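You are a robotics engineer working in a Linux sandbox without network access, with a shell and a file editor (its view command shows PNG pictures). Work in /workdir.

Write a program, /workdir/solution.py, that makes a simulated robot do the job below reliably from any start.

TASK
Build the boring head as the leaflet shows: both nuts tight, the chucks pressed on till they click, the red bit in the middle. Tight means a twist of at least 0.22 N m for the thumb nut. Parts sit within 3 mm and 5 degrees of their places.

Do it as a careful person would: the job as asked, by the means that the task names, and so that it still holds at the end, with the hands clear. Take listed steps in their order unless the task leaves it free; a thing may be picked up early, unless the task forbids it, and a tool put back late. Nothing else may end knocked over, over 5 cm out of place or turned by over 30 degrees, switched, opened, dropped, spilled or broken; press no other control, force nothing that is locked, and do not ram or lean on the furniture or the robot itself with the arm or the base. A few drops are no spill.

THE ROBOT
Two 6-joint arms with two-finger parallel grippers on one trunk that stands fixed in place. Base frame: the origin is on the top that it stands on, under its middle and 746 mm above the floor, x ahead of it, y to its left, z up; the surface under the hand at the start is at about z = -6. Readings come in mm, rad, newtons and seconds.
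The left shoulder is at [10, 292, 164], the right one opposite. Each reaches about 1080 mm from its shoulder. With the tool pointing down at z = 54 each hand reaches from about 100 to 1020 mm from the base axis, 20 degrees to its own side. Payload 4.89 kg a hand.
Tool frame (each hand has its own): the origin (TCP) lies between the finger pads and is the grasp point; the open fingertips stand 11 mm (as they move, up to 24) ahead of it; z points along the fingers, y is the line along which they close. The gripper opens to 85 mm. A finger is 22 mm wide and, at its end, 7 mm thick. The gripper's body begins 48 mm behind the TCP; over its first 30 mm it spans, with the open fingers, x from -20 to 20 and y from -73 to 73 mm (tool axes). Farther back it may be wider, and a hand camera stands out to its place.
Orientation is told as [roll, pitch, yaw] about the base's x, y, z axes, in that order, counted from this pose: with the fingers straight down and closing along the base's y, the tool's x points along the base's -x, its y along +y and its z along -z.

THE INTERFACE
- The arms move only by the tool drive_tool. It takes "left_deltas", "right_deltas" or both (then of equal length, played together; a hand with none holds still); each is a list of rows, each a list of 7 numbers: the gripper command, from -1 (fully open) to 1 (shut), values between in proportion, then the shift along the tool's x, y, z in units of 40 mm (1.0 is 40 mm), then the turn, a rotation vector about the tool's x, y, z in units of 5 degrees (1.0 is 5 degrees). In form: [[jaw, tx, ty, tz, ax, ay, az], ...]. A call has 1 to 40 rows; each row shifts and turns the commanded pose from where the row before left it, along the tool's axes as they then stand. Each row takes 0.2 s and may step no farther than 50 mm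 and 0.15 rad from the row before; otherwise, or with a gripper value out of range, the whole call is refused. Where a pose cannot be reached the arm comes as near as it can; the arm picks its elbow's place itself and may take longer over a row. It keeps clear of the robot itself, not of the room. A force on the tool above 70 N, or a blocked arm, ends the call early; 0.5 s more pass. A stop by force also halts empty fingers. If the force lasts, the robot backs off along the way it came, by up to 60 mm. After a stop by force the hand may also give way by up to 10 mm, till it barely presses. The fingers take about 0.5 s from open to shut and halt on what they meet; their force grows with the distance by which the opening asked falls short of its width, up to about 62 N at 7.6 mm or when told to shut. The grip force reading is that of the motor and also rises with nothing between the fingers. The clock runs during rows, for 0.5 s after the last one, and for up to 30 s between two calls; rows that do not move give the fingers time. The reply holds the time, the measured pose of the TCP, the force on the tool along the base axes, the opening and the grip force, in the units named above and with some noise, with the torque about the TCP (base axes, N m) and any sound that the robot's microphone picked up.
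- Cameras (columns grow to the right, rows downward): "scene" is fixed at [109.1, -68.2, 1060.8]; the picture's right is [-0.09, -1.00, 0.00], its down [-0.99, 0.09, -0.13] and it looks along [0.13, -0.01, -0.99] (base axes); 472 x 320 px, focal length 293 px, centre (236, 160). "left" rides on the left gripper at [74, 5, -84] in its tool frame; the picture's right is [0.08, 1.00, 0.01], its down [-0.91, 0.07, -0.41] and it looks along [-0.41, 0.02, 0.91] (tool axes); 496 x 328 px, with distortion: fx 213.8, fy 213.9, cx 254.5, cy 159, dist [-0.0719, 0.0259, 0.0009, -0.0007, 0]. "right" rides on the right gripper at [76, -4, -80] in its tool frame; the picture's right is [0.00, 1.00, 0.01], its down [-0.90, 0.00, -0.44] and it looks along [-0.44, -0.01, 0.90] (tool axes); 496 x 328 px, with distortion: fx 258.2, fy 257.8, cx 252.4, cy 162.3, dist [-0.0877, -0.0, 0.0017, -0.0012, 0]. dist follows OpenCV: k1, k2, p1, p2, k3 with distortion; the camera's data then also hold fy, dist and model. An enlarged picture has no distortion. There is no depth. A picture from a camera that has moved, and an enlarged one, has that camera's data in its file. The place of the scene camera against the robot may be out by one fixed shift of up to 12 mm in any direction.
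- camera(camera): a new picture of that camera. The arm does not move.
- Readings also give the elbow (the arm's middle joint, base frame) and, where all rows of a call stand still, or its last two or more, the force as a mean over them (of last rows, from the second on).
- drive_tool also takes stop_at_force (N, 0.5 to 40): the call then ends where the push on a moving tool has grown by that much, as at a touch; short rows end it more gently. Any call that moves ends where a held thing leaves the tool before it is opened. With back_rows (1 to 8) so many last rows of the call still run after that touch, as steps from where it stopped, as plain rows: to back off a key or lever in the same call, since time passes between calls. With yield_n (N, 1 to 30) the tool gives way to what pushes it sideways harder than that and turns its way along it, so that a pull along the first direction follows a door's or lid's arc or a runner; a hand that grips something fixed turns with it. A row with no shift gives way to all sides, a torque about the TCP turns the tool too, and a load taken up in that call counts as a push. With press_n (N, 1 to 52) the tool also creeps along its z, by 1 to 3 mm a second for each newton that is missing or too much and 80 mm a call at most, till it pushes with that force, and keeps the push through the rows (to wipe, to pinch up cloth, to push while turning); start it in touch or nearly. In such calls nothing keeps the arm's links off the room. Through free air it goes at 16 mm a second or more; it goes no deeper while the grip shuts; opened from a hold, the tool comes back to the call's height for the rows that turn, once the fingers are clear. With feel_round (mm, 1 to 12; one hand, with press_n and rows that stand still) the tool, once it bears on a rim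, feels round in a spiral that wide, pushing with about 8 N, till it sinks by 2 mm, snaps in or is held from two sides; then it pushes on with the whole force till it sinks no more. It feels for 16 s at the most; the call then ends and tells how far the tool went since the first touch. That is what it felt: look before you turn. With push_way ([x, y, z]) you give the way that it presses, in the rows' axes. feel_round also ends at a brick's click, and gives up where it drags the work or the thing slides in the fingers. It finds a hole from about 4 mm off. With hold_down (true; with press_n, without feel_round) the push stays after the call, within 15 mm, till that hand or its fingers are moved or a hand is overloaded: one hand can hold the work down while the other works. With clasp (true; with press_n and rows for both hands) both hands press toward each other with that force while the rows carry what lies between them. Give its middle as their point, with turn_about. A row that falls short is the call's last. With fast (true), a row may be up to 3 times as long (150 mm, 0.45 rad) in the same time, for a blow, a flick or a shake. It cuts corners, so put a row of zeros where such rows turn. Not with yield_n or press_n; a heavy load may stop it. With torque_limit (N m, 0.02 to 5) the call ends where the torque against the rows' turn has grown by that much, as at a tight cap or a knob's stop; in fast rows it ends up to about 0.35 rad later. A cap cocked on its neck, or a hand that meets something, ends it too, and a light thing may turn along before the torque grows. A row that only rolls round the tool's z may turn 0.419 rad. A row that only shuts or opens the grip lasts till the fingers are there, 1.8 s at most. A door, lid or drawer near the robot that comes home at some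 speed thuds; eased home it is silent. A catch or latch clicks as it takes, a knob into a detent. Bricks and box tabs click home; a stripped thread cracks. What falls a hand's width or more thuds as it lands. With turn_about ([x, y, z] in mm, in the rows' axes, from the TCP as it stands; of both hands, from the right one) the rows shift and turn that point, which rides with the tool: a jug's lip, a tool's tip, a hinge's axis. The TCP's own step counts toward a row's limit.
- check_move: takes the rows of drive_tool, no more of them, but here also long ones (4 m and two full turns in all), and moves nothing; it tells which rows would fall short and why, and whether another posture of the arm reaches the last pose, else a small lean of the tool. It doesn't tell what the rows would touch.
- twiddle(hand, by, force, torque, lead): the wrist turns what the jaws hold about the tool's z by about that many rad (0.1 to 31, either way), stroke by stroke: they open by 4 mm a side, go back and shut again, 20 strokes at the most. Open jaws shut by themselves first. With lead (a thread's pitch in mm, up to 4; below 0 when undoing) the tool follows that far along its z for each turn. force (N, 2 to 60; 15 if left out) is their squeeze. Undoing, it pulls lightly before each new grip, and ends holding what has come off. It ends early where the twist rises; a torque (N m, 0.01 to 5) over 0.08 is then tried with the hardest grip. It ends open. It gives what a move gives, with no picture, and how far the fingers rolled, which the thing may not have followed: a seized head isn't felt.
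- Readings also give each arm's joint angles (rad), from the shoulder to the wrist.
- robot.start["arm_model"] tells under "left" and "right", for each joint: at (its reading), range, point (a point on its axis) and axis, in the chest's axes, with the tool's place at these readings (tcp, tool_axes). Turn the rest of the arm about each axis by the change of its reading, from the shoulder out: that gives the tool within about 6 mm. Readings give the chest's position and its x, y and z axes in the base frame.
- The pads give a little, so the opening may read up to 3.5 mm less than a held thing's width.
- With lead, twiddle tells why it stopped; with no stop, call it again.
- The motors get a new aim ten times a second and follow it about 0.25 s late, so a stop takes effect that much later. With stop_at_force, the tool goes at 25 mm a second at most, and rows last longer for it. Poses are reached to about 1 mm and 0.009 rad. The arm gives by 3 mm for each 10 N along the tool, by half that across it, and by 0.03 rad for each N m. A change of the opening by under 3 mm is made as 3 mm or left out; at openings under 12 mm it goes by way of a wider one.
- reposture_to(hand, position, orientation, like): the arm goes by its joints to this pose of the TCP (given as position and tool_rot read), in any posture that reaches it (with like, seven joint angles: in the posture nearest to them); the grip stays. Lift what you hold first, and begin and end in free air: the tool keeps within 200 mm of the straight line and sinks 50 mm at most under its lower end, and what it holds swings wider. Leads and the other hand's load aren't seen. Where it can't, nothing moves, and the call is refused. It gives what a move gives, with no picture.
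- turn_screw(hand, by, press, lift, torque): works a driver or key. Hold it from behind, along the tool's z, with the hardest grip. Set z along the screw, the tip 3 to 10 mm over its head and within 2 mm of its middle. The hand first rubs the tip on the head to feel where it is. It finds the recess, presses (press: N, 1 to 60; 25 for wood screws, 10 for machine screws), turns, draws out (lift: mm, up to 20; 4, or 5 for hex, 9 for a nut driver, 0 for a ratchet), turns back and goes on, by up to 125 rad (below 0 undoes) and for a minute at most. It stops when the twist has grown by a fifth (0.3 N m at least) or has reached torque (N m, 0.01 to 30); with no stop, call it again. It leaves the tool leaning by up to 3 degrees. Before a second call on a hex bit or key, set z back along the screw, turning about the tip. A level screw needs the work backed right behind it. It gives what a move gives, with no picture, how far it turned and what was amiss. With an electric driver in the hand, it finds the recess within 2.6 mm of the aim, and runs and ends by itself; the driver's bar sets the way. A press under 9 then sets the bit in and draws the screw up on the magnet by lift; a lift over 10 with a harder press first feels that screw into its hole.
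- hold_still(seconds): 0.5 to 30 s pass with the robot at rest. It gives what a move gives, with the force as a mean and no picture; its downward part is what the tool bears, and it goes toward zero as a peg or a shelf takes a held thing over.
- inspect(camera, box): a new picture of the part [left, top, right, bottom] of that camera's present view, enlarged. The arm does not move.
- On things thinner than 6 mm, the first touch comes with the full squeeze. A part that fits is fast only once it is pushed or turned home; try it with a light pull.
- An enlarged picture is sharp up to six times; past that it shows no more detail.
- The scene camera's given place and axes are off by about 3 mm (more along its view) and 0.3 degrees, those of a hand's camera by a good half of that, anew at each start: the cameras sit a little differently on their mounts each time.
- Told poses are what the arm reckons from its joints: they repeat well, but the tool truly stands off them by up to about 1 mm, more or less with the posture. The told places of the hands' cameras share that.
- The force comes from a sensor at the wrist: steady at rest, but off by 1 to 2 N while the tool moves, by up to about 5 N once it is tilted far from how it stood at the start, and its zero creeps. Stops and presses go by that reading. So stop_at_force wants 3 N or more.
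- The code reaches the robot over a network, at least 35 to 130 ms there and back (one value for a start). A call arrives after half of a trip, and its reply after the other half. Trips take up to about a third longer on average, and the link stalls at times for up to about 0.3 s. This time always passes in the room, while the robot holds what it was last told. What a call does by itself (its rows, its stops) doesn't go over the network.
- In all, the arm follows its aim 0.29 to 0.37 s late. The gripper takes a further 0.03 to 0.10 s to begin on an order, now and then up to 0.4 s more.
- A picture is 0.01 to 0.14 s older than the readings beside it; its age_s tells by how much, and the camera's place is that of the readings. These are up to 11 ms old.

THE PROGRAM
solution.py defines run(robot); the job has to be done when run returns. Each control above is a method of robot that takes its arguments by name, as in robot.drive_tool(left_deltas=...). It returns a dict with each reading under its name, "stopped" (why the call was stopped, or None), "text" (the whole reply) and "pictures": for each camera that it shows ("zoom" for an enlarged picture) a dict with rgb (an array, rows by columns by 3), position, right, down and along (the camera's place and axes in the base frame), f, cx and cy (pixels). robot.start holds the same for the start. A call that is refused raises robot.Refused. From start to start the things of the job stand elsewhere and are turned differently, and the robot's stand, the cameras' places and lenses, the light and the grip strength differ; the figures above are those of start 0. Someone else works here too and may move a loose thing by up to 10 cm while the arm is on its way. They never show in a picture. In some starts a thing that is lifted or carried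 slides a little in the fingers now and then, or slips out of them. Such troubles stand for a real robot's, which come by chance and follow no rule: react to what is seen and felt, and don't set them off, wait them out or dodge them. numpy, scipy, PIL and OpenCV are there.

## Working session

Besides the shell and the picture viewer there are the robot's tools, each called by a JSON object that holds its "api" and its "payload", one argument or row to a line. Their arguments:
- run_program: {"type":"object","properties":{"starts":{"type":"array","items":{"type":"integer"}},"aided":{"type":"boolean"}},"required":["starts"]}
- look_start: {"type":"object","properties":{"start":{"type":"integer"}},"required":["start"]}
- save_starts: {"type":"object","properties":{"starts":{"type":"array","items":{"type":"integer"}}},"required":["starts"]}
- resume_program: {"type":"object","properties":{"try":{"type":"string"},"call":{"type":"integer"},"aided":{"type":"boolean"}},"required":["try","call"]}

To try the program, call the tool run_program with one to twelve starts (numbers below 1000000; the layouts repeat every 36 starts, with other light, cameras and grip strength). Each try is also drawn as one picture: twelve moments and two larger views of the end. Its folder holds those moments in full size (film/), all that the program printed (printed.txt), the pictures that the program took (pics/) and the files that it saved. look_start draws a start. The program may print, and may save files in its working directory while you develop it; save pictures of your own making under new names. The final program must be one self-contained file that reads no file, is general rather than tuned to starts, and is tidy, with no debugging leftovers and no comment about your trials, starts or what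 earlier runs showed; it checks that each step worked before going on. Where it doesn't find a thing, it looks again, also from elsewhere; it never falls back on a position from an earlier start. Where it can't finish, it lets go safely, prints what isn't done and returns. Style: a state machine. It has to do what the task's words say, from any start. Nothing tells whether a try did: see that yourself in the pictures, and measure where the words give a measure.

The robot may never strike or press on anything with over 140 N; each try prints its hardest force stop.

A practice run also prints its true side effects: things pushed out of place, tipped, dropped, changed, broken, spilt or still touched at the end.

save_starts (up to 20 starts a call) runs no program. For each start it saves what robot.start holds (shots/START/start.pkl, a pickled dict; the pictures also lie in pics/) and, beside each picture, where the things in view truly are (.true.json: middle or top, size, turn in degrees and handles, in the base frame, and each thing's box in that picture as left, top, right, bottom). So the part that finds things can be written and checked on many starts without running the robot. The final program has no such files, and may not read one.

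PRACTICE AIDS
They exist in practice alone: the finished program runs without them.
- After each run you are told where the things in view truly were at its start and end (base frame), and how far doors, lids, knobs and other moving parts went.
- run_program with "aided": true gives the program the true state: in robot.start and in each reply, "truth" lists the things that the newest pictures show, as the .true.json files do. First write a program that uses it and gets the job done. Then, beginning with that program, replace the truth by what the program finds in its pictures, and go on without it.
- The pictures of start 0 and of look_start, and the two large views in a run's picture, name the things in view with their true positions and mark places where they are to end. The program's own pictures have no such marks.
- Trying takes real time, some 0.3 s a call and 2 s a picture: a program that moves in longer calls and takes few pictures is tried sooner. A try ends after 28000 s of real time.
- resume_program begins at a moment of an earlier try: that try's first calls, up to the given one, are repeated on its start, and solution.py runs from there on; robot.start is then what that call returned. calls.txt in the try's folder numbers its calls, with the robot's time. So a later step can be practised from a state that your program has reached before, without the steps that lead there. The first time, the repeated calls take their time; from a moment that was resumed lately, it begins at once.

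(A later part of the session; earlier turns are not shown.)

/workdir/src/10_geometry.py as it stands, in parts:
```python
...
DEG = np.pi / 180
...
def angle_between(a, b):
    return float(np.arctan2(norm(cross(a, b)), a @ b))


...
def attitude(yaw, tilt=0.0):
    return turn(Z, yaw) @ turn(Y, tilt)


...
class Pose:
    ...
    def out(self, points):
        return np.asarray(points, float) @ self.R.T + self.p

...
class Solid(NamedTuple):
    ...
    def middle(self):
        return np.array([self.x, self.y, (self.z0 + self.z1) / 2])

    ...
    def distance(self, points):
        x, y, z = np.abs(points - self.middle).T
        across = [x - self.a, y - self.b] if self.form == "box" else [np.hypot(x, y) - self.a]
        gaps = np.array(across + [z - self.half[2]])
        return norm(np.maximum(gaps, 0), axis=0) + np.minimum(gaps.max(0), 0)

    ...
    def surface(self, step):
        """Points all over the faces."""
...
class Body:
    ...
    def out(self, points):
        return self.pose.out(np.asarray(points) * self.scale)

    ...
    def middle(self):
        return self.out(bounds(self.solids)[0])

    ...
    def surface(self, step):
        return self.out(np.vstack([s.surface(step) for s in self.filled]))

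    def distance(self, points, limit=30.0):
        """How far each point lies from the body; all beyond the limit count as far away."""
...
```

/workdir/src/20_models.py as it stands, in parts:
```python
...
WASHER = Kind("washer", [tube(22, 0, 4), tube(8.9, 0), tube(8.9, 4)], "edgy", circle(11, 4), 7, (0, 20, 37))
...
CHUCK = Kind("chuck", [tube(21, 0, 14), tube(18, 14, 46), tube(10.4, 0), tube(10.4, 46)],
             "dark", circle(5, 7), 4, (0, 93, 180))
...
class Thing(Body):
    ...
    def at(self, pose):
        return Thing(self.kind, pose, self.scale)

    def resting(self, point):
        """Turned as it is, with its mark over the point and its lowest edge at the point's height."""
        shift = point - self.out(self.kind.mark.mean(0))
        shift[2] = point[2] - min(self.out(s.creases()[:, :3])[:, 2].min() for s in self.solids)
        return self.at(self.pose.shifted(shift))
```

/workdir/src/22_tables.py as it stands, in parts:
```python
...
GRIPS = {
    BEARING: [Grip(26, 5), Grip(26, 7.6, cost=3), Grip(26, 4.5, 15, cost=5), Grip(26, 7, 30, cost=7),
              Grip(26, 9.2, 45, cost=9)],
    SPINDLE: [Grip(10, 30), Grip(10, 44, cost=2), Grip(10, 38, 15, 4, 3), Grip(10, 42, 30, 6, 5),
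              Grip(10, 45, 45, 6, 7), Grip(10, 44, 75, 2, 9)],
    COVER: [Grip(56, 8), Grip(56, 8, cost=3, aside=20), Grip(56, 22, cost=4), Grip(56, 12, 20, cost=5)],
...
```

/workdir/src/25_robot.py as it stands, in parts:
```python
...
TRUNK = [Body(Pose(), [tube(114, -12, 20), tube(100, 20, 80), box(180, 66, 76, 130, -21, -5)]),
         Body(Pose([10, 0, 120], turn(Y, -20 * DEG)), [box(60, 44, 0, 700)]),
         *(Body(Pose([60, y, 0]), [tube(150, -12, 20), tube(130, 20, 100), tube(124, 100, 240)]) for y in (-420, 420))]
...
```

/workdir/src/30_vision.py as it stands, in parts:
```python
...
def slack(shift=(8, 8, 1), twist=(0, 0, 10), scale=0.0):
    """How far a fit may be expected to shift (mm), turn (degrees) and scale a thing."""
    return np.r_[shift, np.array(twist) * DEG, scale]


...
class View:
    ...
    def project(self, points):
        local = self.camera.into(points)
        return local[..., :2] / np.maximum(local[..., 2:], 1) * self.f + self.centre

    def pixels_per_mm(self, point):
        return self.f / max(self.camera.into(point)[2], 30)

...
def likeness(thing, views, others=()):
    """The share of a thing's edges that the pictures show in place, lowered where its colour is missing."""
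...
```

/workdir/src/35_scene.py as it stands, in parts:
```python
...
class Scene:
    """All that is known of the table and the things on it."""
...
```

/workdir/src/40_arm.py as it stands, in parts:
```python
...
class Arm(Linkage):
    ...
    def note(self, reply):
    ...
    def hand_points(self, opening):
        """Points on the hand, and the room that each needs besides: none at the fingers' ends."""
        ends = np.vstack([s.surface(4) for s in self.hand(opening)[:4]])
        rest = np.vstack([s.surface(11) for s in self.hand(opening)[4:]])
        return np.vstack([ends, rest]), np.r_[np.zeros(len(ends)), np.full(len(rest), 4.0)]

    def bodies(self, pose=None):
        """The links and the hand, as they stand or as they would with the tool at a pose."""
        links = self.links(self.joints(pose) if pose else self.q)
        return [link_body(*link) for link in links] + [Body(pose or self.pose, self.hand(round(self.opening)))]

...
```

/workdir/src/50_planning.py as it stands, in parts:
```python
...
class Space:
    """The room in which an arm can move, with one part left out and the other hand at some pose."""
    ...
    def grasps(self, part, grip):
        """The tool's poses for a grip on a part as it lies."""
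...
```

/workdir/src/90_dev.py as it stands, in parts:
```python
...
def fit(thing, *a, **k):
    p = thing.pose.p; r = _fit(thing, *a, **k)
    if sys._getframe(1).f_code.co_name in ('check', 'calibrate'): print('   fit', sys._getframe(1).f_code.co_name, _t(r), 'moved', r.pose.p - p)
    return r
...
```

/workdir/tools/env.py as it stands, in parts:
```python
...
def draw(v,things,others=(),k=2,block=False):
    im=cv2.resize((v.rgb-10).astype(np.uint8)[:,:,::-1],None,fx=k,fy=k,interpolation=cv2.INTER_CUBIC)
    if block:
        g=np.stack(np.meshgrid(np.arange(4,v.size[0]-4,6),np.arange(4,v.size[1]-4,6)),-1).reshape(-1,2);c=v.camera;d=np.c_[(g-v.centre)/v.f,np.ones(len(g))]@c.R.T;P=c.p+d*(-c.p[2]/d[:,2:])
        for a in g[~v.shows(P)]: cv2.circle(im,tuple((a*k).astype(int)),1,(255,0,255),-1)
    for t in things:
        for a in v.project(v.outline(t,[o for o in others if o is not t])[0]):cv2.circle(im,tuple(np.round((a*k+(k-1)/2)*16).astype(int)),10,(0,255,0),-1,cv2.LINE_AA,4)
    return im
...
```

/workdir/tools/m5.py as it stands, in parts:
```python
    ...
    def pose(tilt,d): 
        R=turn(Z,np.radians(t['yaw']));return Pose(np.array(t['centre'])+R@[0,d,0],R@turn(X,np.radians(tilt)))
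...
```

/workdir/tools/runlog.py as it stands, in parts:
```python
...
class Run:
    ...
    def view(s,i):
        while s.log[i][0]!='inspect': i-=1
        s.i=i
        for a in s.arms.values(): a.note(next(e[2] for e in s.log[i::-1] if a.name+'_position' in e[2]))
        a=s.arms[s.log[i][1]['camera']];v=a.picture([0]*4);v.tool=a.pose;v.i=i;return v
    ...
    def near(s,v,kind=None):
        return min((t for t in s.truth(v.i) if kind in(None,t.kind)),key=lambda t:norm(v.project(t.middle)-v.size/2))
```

```bash
cd /workdir && cat > /tmp/a.py <<'E'
exec(open('/workdir/tools/runlog.py').read())
for n,i in (('015_start0',430),('015_start10',600),('015_start11',600)):
    r=Run(n);v=r.view(i);sc=Scene();sc.table=r.table;sc.scale=r.scale
    c=r.near(v,CHUCK);c=c.at(Pose(R=attitude(c.pose.yaw,93*DEG))).resting(np.array([330,200,r.table]))
    sp=Space(r.arms['left'],sc,c);sp.bodies=TRUNK;sp.middles=np.array([b.middle for b in TRUNK]);sp.radii=np.array([b.radius for b in TRUNK])
    print(n,r.scale,c.middle[2]-r.table, c.surface(2)[:,2].min()-r.table)
    for g in GRIPS[CHUCK][2:4]:
        for t in sp.grasps(c,g):
            P=t.out(r.arms['left'].hand_points(round(g.width*r.scale))[0])[:,2]-r.table-r.arms['left'].hand_points(round(g.width*r.scale))[1]
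            print(tuple(g)[:4],round(angle_between(t.z,-Z)/DEG),round(t.R[2,1],2),P.min().round(2))
E
python3 /tmp/a.py | awk '$7==0.0 || $6==0.0 || /start/'; grep . runs/015_start10/printed.txt | sed "s/  */ /g" | cut -c1-200 | awk '/The nut at \+/{f=1} f' | grep -v CHOOSE | head -50
```

```text
015_start0 0.9512 9.694052837427583 0.0
(18, 24, 46, -0.5) 47 0.0 1.92
(18, 24, 46, -0.5) 47 -0.0 1.92
(18, 30, 90, 7) 3 0.0 2.12
(18, 30, 90, 7) 3 -0.0 2.12
015_start10 1.0332 10.529747047550646 0.0
(18, 24, 46, -0.5) 47 0.0 1.95
(18, 24, 46, -0.5) 47 -0.0 2.79
(18, 30, 90, 7) 3 0.0 2.36
(18, 30, 90, 7) 3 -0.0 2.36
015_start11 0.9545 9.727684433688635 -4.440892098500626e-16
(18, 24, 46, -0.5) 47 0.0 0.43
(18, 24, 46, -0.5) 47 -0.0 1.96
(18, 30, 90, 7) 3 0.0 2.13
(18, 30, 90, 7) 3 -0.0 2.13
The nut at +91 mm is seated.
 checked TRUE[ 40.7 -176.8 0. ] t0
1038s #508 >EXAMINE r chuck
 plans 0 0.3s
 plans 0 0.3s
 confirm True chuck 0.71 [75.8 36.8 5.1] t93 y92 moved [-0.2 0.1 0.6] TRUE[ 0.2 0.2 -0.1] t93
1042s #513 >PICK r chuck
 plans 1 0.3s 39.6 (46, 23, 90, 7) o62 False
 confirm True chuck 0.69 [76.1 36.7 5.1] t93 y92 moved [ 0.3 -0.1 0. ] TRUE[-0.1 0.3 -0.1] t93
1046s #516 >PICK r chuck
 plans 1 0.4s 39.5 (46, 23, 90, 7) o62 False
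 #519 dr stop_5 p[82.2 36.8 19.6] F[0 2 2] o61.2 
 inhand chuck 0.75 [-0.4 -0.3 0.3] rot [-0.4 -0.1 0.4] TRUE[-0.1 0.3 -0.1] t93
1056s #522 >LAY_DOWN r chuck
 inhand chuck 0.73 [-0.5 0.1 0.2] rot [0. 0.1 0.7] TRUE[ 0.8 -0.1 -0.4] t93
 #526 dr stop_4 p[123.6 151.6 20.2] F[0 1 0] o47.6 TOUCH 
1065s #528 >EXAMINE r chuck
 plans 20 0.8s 35.8 (18, 30, 90, 7) o33 False
 plans 24 0.9s 36.0 (18, 30, 90, 7) o33 False
 #530 dr p[123.6 151.8 115.1] F[ 0 0 -1] o85.2 the arm was blocked (arm near the other arm) ['stops so far: 1']
EXAMINE: the right hand did not get where it was sent (stopped in row 3 (left hand): the arm was blocked (arm near the other arm); the commanded pose is now the measured one)
1068s #530 >RECOVER l chuck
 #531 dr p[378.4 316.6 404.2] F[0 1 0] o84.8 ['stops so far: 1']
 #532 dr p[378.4 316.6 404.1] F[1 0 0] o84.8 ['stops so far: 1']
1070s #532 >EXAMINE l chuck
 plans 20 0.8s 35.8 (18, 30, 90, 7) o33 False
 plans 24 1.0s 36.0 (18, 30, 90, 7) o33 False
 #534 dr p[-132.7 693.6 403.2] F[0 0 0] o84.8 ['stops so far: 1']
 #535 dr p[-132.6 694.1 403.1] F[0 0 0] o84.8 ['stops so far: 1']
 #537 dr p[180. 183.1 80.8] F[0 1 1] o85.2 ['stops so far: 1']
 confirm True chuck 0.66 [123.9 153.4 5.1] t93 y151 moved [-1.6 -3.4 -0.4] TRUE[ 0.1 0.6 -1.1] t92
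1084s #538 >PICK r chuck
 plans 23 0.9s 36.0 (18, 30, 90, 7) o33 False
 #540 dr p[131.1 150.3 77.1] F[ 0 1 -1] o32.4 ['stops so far: 1']
 confirm True chuck 0.74 [123.8 153.5 5.1] t93 y151 moved [-0.1 0.1 0. ] TRUE[ 0.2 0.5 -1.1] t92
1089s #541 >PICK r chuck
 plans 23 0.9s 35.5 (18, 30, 90, 7) o33 False
 #543 dr p[131.1 150.1 75.9] F[0 1 0] o32.4 ['stops so far: 1']
 #544 dr stop_5 p[131. 150.1 21.8] F[0 1 0] o32.4 ['stops so far: 1']
 #545 dr p[131. 150. 21.8] F[0 0 0] o17.2 ['stops so far: 1']
 inhand chuck 0.79 [-1.1 -0.1 2.6] rot [ 0.1 -1.6 -0.6] TRUE[ 0.2 0.5 -1.1] t92
 #547 dr p[131.1 149.8 93.3] F[-1 1 -2] o17.2 ['stops so far: 1']
1098s #547 >LAY_DOWN r chuck
 #549 dr p[132.8 153.2 51.2] F[ 0 0 -1] o17.2 ['stops so far: 1']
 inhand chuck 0.77 [-0.8 -0. 2.3] rot [ 0. -1.6 -0.6] TRUE[ 0.3 0.3 -0.5] t92
 #551 dr stop_4 p[131.9 153.2 21.6] F[0 1 0] o17.2 TOUCH ['stops so far: 1']
 #552 dr p[131.9 153.2 21.6] F[0 1 0] o34.8 ['stops so far: 1']
 #553 dr p[132.2 152.8 91.4] F[ 0 1 -1] o34.8 ['stops so far: 1']
1105s #553 >EXAMINE r chuck
 plans 19 0.8s 36.9 (18, 30, 90, 7) o33 False
```

```bash
cd /workdir && cat > /tmp/a.py <<'E'
exec(open('/workdir/tools/runlog.py').read())
r=Run('015_start10')
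def gap(i):
    for a in r.arms.values(): a.note(r.log[i][2])
    L,R=(a.bodies() for a in r.arms.values())
    return min((round(float(a.distance(b.surface(10),300).min())),k,m) for k,a in enumerate(L) for m,b in enumerate(R))
for i in range(508,540):
    if r.log[i][0]=='drive_tool': print(i,gap(i),r.arms['left'].pose.p,r.arms['right'].pose.p,r.log[i][2]['stopped'] and r.log[i][2]['stopped'][:50])
print(np.array(r.log[530][1]['right_deltas'])[:5]); print(r.log[530][2]['text'][:200])
for n in ('015_start0','015_start3','015_start6','015_start11'):
    r=Run(n);print(n,sorted((gap(i),i) for i in range(5,len(r.log),1) if r.log[i][0]=='drive_tool' and r.log[i-1][0]=='check_move')[:3])
E
python3 /tmp/a.py
```

```text
510 (68, 0, 6) [378.3 316.4 404.1] [234.6 111.8 155.1] None
512 (38, 0, 6) [378.4 316.6 404.2] [110.1  86.9  80.2] None
515 (105, 0, 6) [378.4 316.5 404.2] [81.9 36.5 74.6] None
518 (106, 0, 6) [378.4 316.6 404.2] [81.  36.  73.3] None
519 (109, 0, 6) [378.4 316.6 404.1] [81.9 36.4 19.2] None
520 (110, 0, 6) [378.4 316.6 404.2] [82.2 36.3 19.4] None
522 (107, 0, 6) [378.4 316.5 404.1] [81.6 36.  90.9] None
524 (4, 0, 6) [378.4 316.6 404.2] [123.9 151.6  49.7] None
526 (6, 0, 6) [378.4 316.6 404.1] [123.3 151.2  19.8] stopped in row 13 (right hand): the force on the t
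527 (6, 0, 6) [378.4 316.6 404.1] [123.3 151.2  19.7] None
528 (5, 0, 6) [378.4 316.5 404.1] [123.1 151.   90.1] None
530 (3, 0, 6) [378.4 316.6 404.1] [123.3 151.4 114.7] stopped in row 3 (left hand): the arm was blocked 
531 (3, 0, 6) [378.4 316.6 404.2] [123.1 151.  113.7] None
532 (3, 0, 6) [378.4 316.6 404.1] [123.1 151.  113.6] None
534 (141, 2, 6) [-132.7  693.6  403.2] [123.1 151.  113.7] None
535 (141, 2, 6) [-132.6  694.1  403.1] [123.  151.  113.6] None
537 (136, 0, 6) [-132.4  694.1  403.2] [179.7 182.7  80.4] None
[[-1.   -0.01  0.06 -0.98  0.    0.    0.  ]
 [-1.   -0.01  0.06 -0.98  0.    0.    0.  ]
 [-1.   -0.01  0.06 -0.98  0.    0.    0.  ]
 [-1.   -0.01  0.06 -0.98  0.    0.    0.  ]
 [-1.   -0.01  0.06 -0.98  0.    0.    0.  ]]
time_s: 1067.8
left_position: [378.4, 316.6, 404.1]
left_tool_rot: [-0.003, 0.0, -0.312]
left_ft_force: [0.8, 0.7, 0.1]
left_ft_torque: [-0.1, 0.13, 0.0]
left_opening: 84.8
left_grip_force: 0.1
left_j
015_start0 [((6, 6, 0), 385), ((6, 6, 0), 388), ((18, 6, 0), 408)]
015_start3 [((9, 1, 6), 445), ((10, 1, 6), 448), ((45, 6, 0), 158)]
015_start6 [((8, 6, 0), 152), ((10, 6, 0), 155), ((30, 6, 0), 149)]
015_start11 [((44, 0, 6), 384), ((45, 0, 6), 387), ((66, 6, 6), 381)]
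```

```bash
cd /workdir && for s in 2 3 6 11; do echo == $s; grep . runs/015_start$s/printed.txt | sed "s/  */ /g" | cut -c1-150 | grep -E "inhand|SLID|foot-home|checked" | grep -B2 -A3 SLID | head -24; done; cat runs/015_*/printed.txt | grep inhand | awk '{k=$2; if($3=="bit")k=$3; print k}' | sort | uniq -c
```

```text
== 2
 inhand spindle 0.65 [-0.1 -0. 0.9] rot [-0. -0.8 0.6] TRUE[-0.3 0.2 -0.9] t0
 inhand spindle 0.59 [-0.4 0. -6.2] rot [ 0.1 -1.7 4.1] TRUE[0.8 0.2 6.8] t4
 SLID
 inhand spindle 0.65 [ 0. -0.1 0.4] rot [0. 3.2 0. ] TRUE[ 0.2 -0.4 -1.5] t5
 SLID
 inhand spindle 0.63 [ 0.1 -0.1 1.4] rot [-0. 0.9 0.5] TRUE[ 0.6 -0.4 -2.4] t2
 inhand spindle 0.64 [ 0.1 -0.2 -0.9] rot [ 0.4 -0.1 -0.4] TRUE[-0.2 0.3 -0.7] t0
 inhand spindle 0.62 [-0.1 -0.1 -0.6] rot [ 0. -0.3 -0.5] TRUE[-0.1 -0. -0.1] t0
--
 inhand spindle 0.65 [-0.2 -0.2 -0.1] rot [ 0. -0.5 -0.9] TRUE[-0. -0.5 -0.3] t0
 inhand spindle 0.57 [-0.8 -0.1 -6.5] rot [ 0.1 -5.9 2.9] TRUE[1.7 0.2 4.7] t7
 SLID
 inhand spindle 0.57 [-0.1 -0.2 -1.2] rot [ 0. 1. -1.1] TRUE[ 1.2 -0.2 -0.8] t1
 inhand spindle 0.57 [ 0.1 -0.5 -0.6] rot [-0.1 -0.5 1.2] TRUE[ 0.3 1. -0.7] t0
 inhand spindle 0.65 [-0.2 -0.1 0.2] rot [ 0. -0.9 -1.2] TRUE[ 0. 0.2 -1. ] t0
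== 3
 inhand chuck 0.68 [-1.3 -0.5 -2.5] rot [ 0.2 -3. 3.1] TRUE[ 0.5 -1.4 0.1] t90
 inhand chuck 0.64 [-1.6 0. -1.9] rot [-0. -0.4 -0. ] TRUE[ 0.5 -1.6 -0.8] t90
 SLID
 inhand chuck 0.68 [-1.5 -0. -2.3] rot [ 0. -2.6 2.6] TRUE[ 0. -1.7 0.5] t93
 inhand chuck 0.75 [-1.4 0. 0.8] rot [-0.1 -3.2 1.3] TRUE[-1. 0.6 -1.9] t92
 inhand chuck 0.83 [-0.8 -0. -0.2] rot [ 0. -2.2 0.3] TRUE[-0.8 0.4 -0.1] t0
== 6
 inhand bearing 0.77 [ 0. -0.1 -0. ] rot [-0. 1.5 -1.8] TRUE[ 0.7 -0.2 -0.2] t0
 inhand bearing 0.79 [-0.7 0. 1.1] rot [ 0. 1.1 -0. ] TRUE[0.3 0.2 0.1] t0
 SLID
 inhand bearing 0.80 [-0.4 0.1 0.5] rot [ 0. 1.1 -1.4] TRUE[1.7 0.2 0.8] t1
 inhand bearing 0.77 [-0.5 0.1 0.4] rot [-0.4 0.4 -0.1] TRUE[-0.1 -0.5 -0.2] t0
 inhand bearing 0.75 [-0.5 0. 0.5] rot [-0. 1.1 0.1] TRUE[-0.3 0.4 -0.4] t1
--
 inhand chuck 0.77 [-0.8 0.2 0.5] rot [-0.1 -1.2 -1. ] TRUE[ 0.5 -0.1 -0.3] t93
 inhand chuck 0.80 [-1.4 -0. 1.7] rot [ 0. -0.5 0.1] TRUE[0.2 0.3 0.5] t1
 SLID
 inhand chuck 0.79 [-0.8 -0. -0.3] rot [ 0. -1.8 0.2] TRUE[-0.2 -1. 0.5] t1
 inhand chuck 0.78 [-0.6 -0.1 0.2] rot [ 0. -1. 0.3] TRUE[ 0.8 -0.3 0.2] t0
 inhand chuck 0.80 [-0.5 -0.1 0. ] rot [ 0. -0.9 0.3] TRUE[-0. -0.3 0.4] t0
--
 inhand chuck 0.70 [-1.3 0.3 1.5] rot [-0.2 -0.3 -1.1] TRUE[-0.3 -0.3 -0.3] t92
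 inhand chuck 0.77 [-1.1 -0. 0.2] rot [ 0. -1.2 0.6] TRUE[1.3 0.2 0.5] t0
 SLID
 inhand chuck 0.77 [-0.4 -0. -0.6] rot [ 0. -1.4 0.3] TRUE[ 2.5 0.6 -1. ] t1
 SLID
 inhand chuck 0.74 [-2.5 0.1 4.6] rot [-0. 1.2 -0.4] TRUE[ 4.8 0.4 -1.2] t2
 SLID
 inhand chuck 0.77 [-2. 0.3 2.4] rot [ 0. -0.3 -0.6] TRUE[1.2 1. 0.4] t2
 inhand chuck 0.76 [-0.3 0.3 0.1] rot [-0. -0.7 -0.5] TRUE[ 0.2 -0.3 0.1] t0
 inhand chuck 0.77 [-0.3 -0.1 0.5] rot [ 0. -0.5 -0.5] TRUE[0.3 0.1 0.4] t0
== 11
 inhand cover 0.85 [ 0.1 0.1 -0.8] rot [0.4 0. 0.1] TRUE[-0.9 -0.2 0.1] t0
 inhand cover 0.86 [ 1.3 -0.2 -0.7] rot [-0. -0. 0.] TRUE[-0. -0.5 0.2] t0
 SLID
 inhand cover 0.85 [-0.6 0.6 -0.4] rot [0.2 0.1 0.3] TRUE[-1. 0.1 0.2] t1
 foot-home cover [-0. -0.2 0.3]
 checked TRUE[-0.7 0.7 -0.5] t0
     41 bearing
      2 bit
    167 chuck
     11 cover
     20 nut
     54 spindle
     20 washer
```

```bash
cd /workdir && cat > /tmp/a.py <<'E'
exec(open('/workdir/tools/runlog.py').read())
ims=[]
r=Run('015_start0')
for pair in ((309,312),(331,334)):
    vs=[r.view(i) for i in pair];t=r.near(vs[1],WASHER);fit(t,vs,slack((2,2,2)),(3,2,1.5));print(t.middle,t.score,[likeness(t,[v]) for v in vs])
    u=fit(t.at(t.pose),vs,slack((2,2,2),scale=.05),(2,1.5));print(u.scale/r.scale,u.middle,u.score)
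    for v in vs:
        c=(v.project(t.middle)*4).astype(int);h=int(17*v.pixels_per_mm(t.middle)*4)
        for T in ([],[t]): ims.append(cv2.resize(draw(v,T,k=4)[max(c[1]-h,0):c[1]+h,max(c[0]-h,0):c[0]+h],(440,440),interpolation=cv2.INTER_AREA))
cv2.imwrite('out/a.png',np.vstack([np.hstack(ims[k:k+4]) for k in (0,4)]))
E
python3 /tmp/a.py
```

```text
[ 288.72 -332.79   20.33] 0.7635482247626982 [np.float64(0.7313555097351716), np.float64(0.716842364354413)]
0.9783506813225881 [ 288.82 -332.76   20.46] 0.803435902628986
[ 296.36 -290.91   20.85] 0.7473808720158956 [np.float64(0.7175239423442483), np.float64(0.7002368585712078)]
0.9778169923794625 [ 296.6  -290.83   21.56] 0.7989523930148539
```

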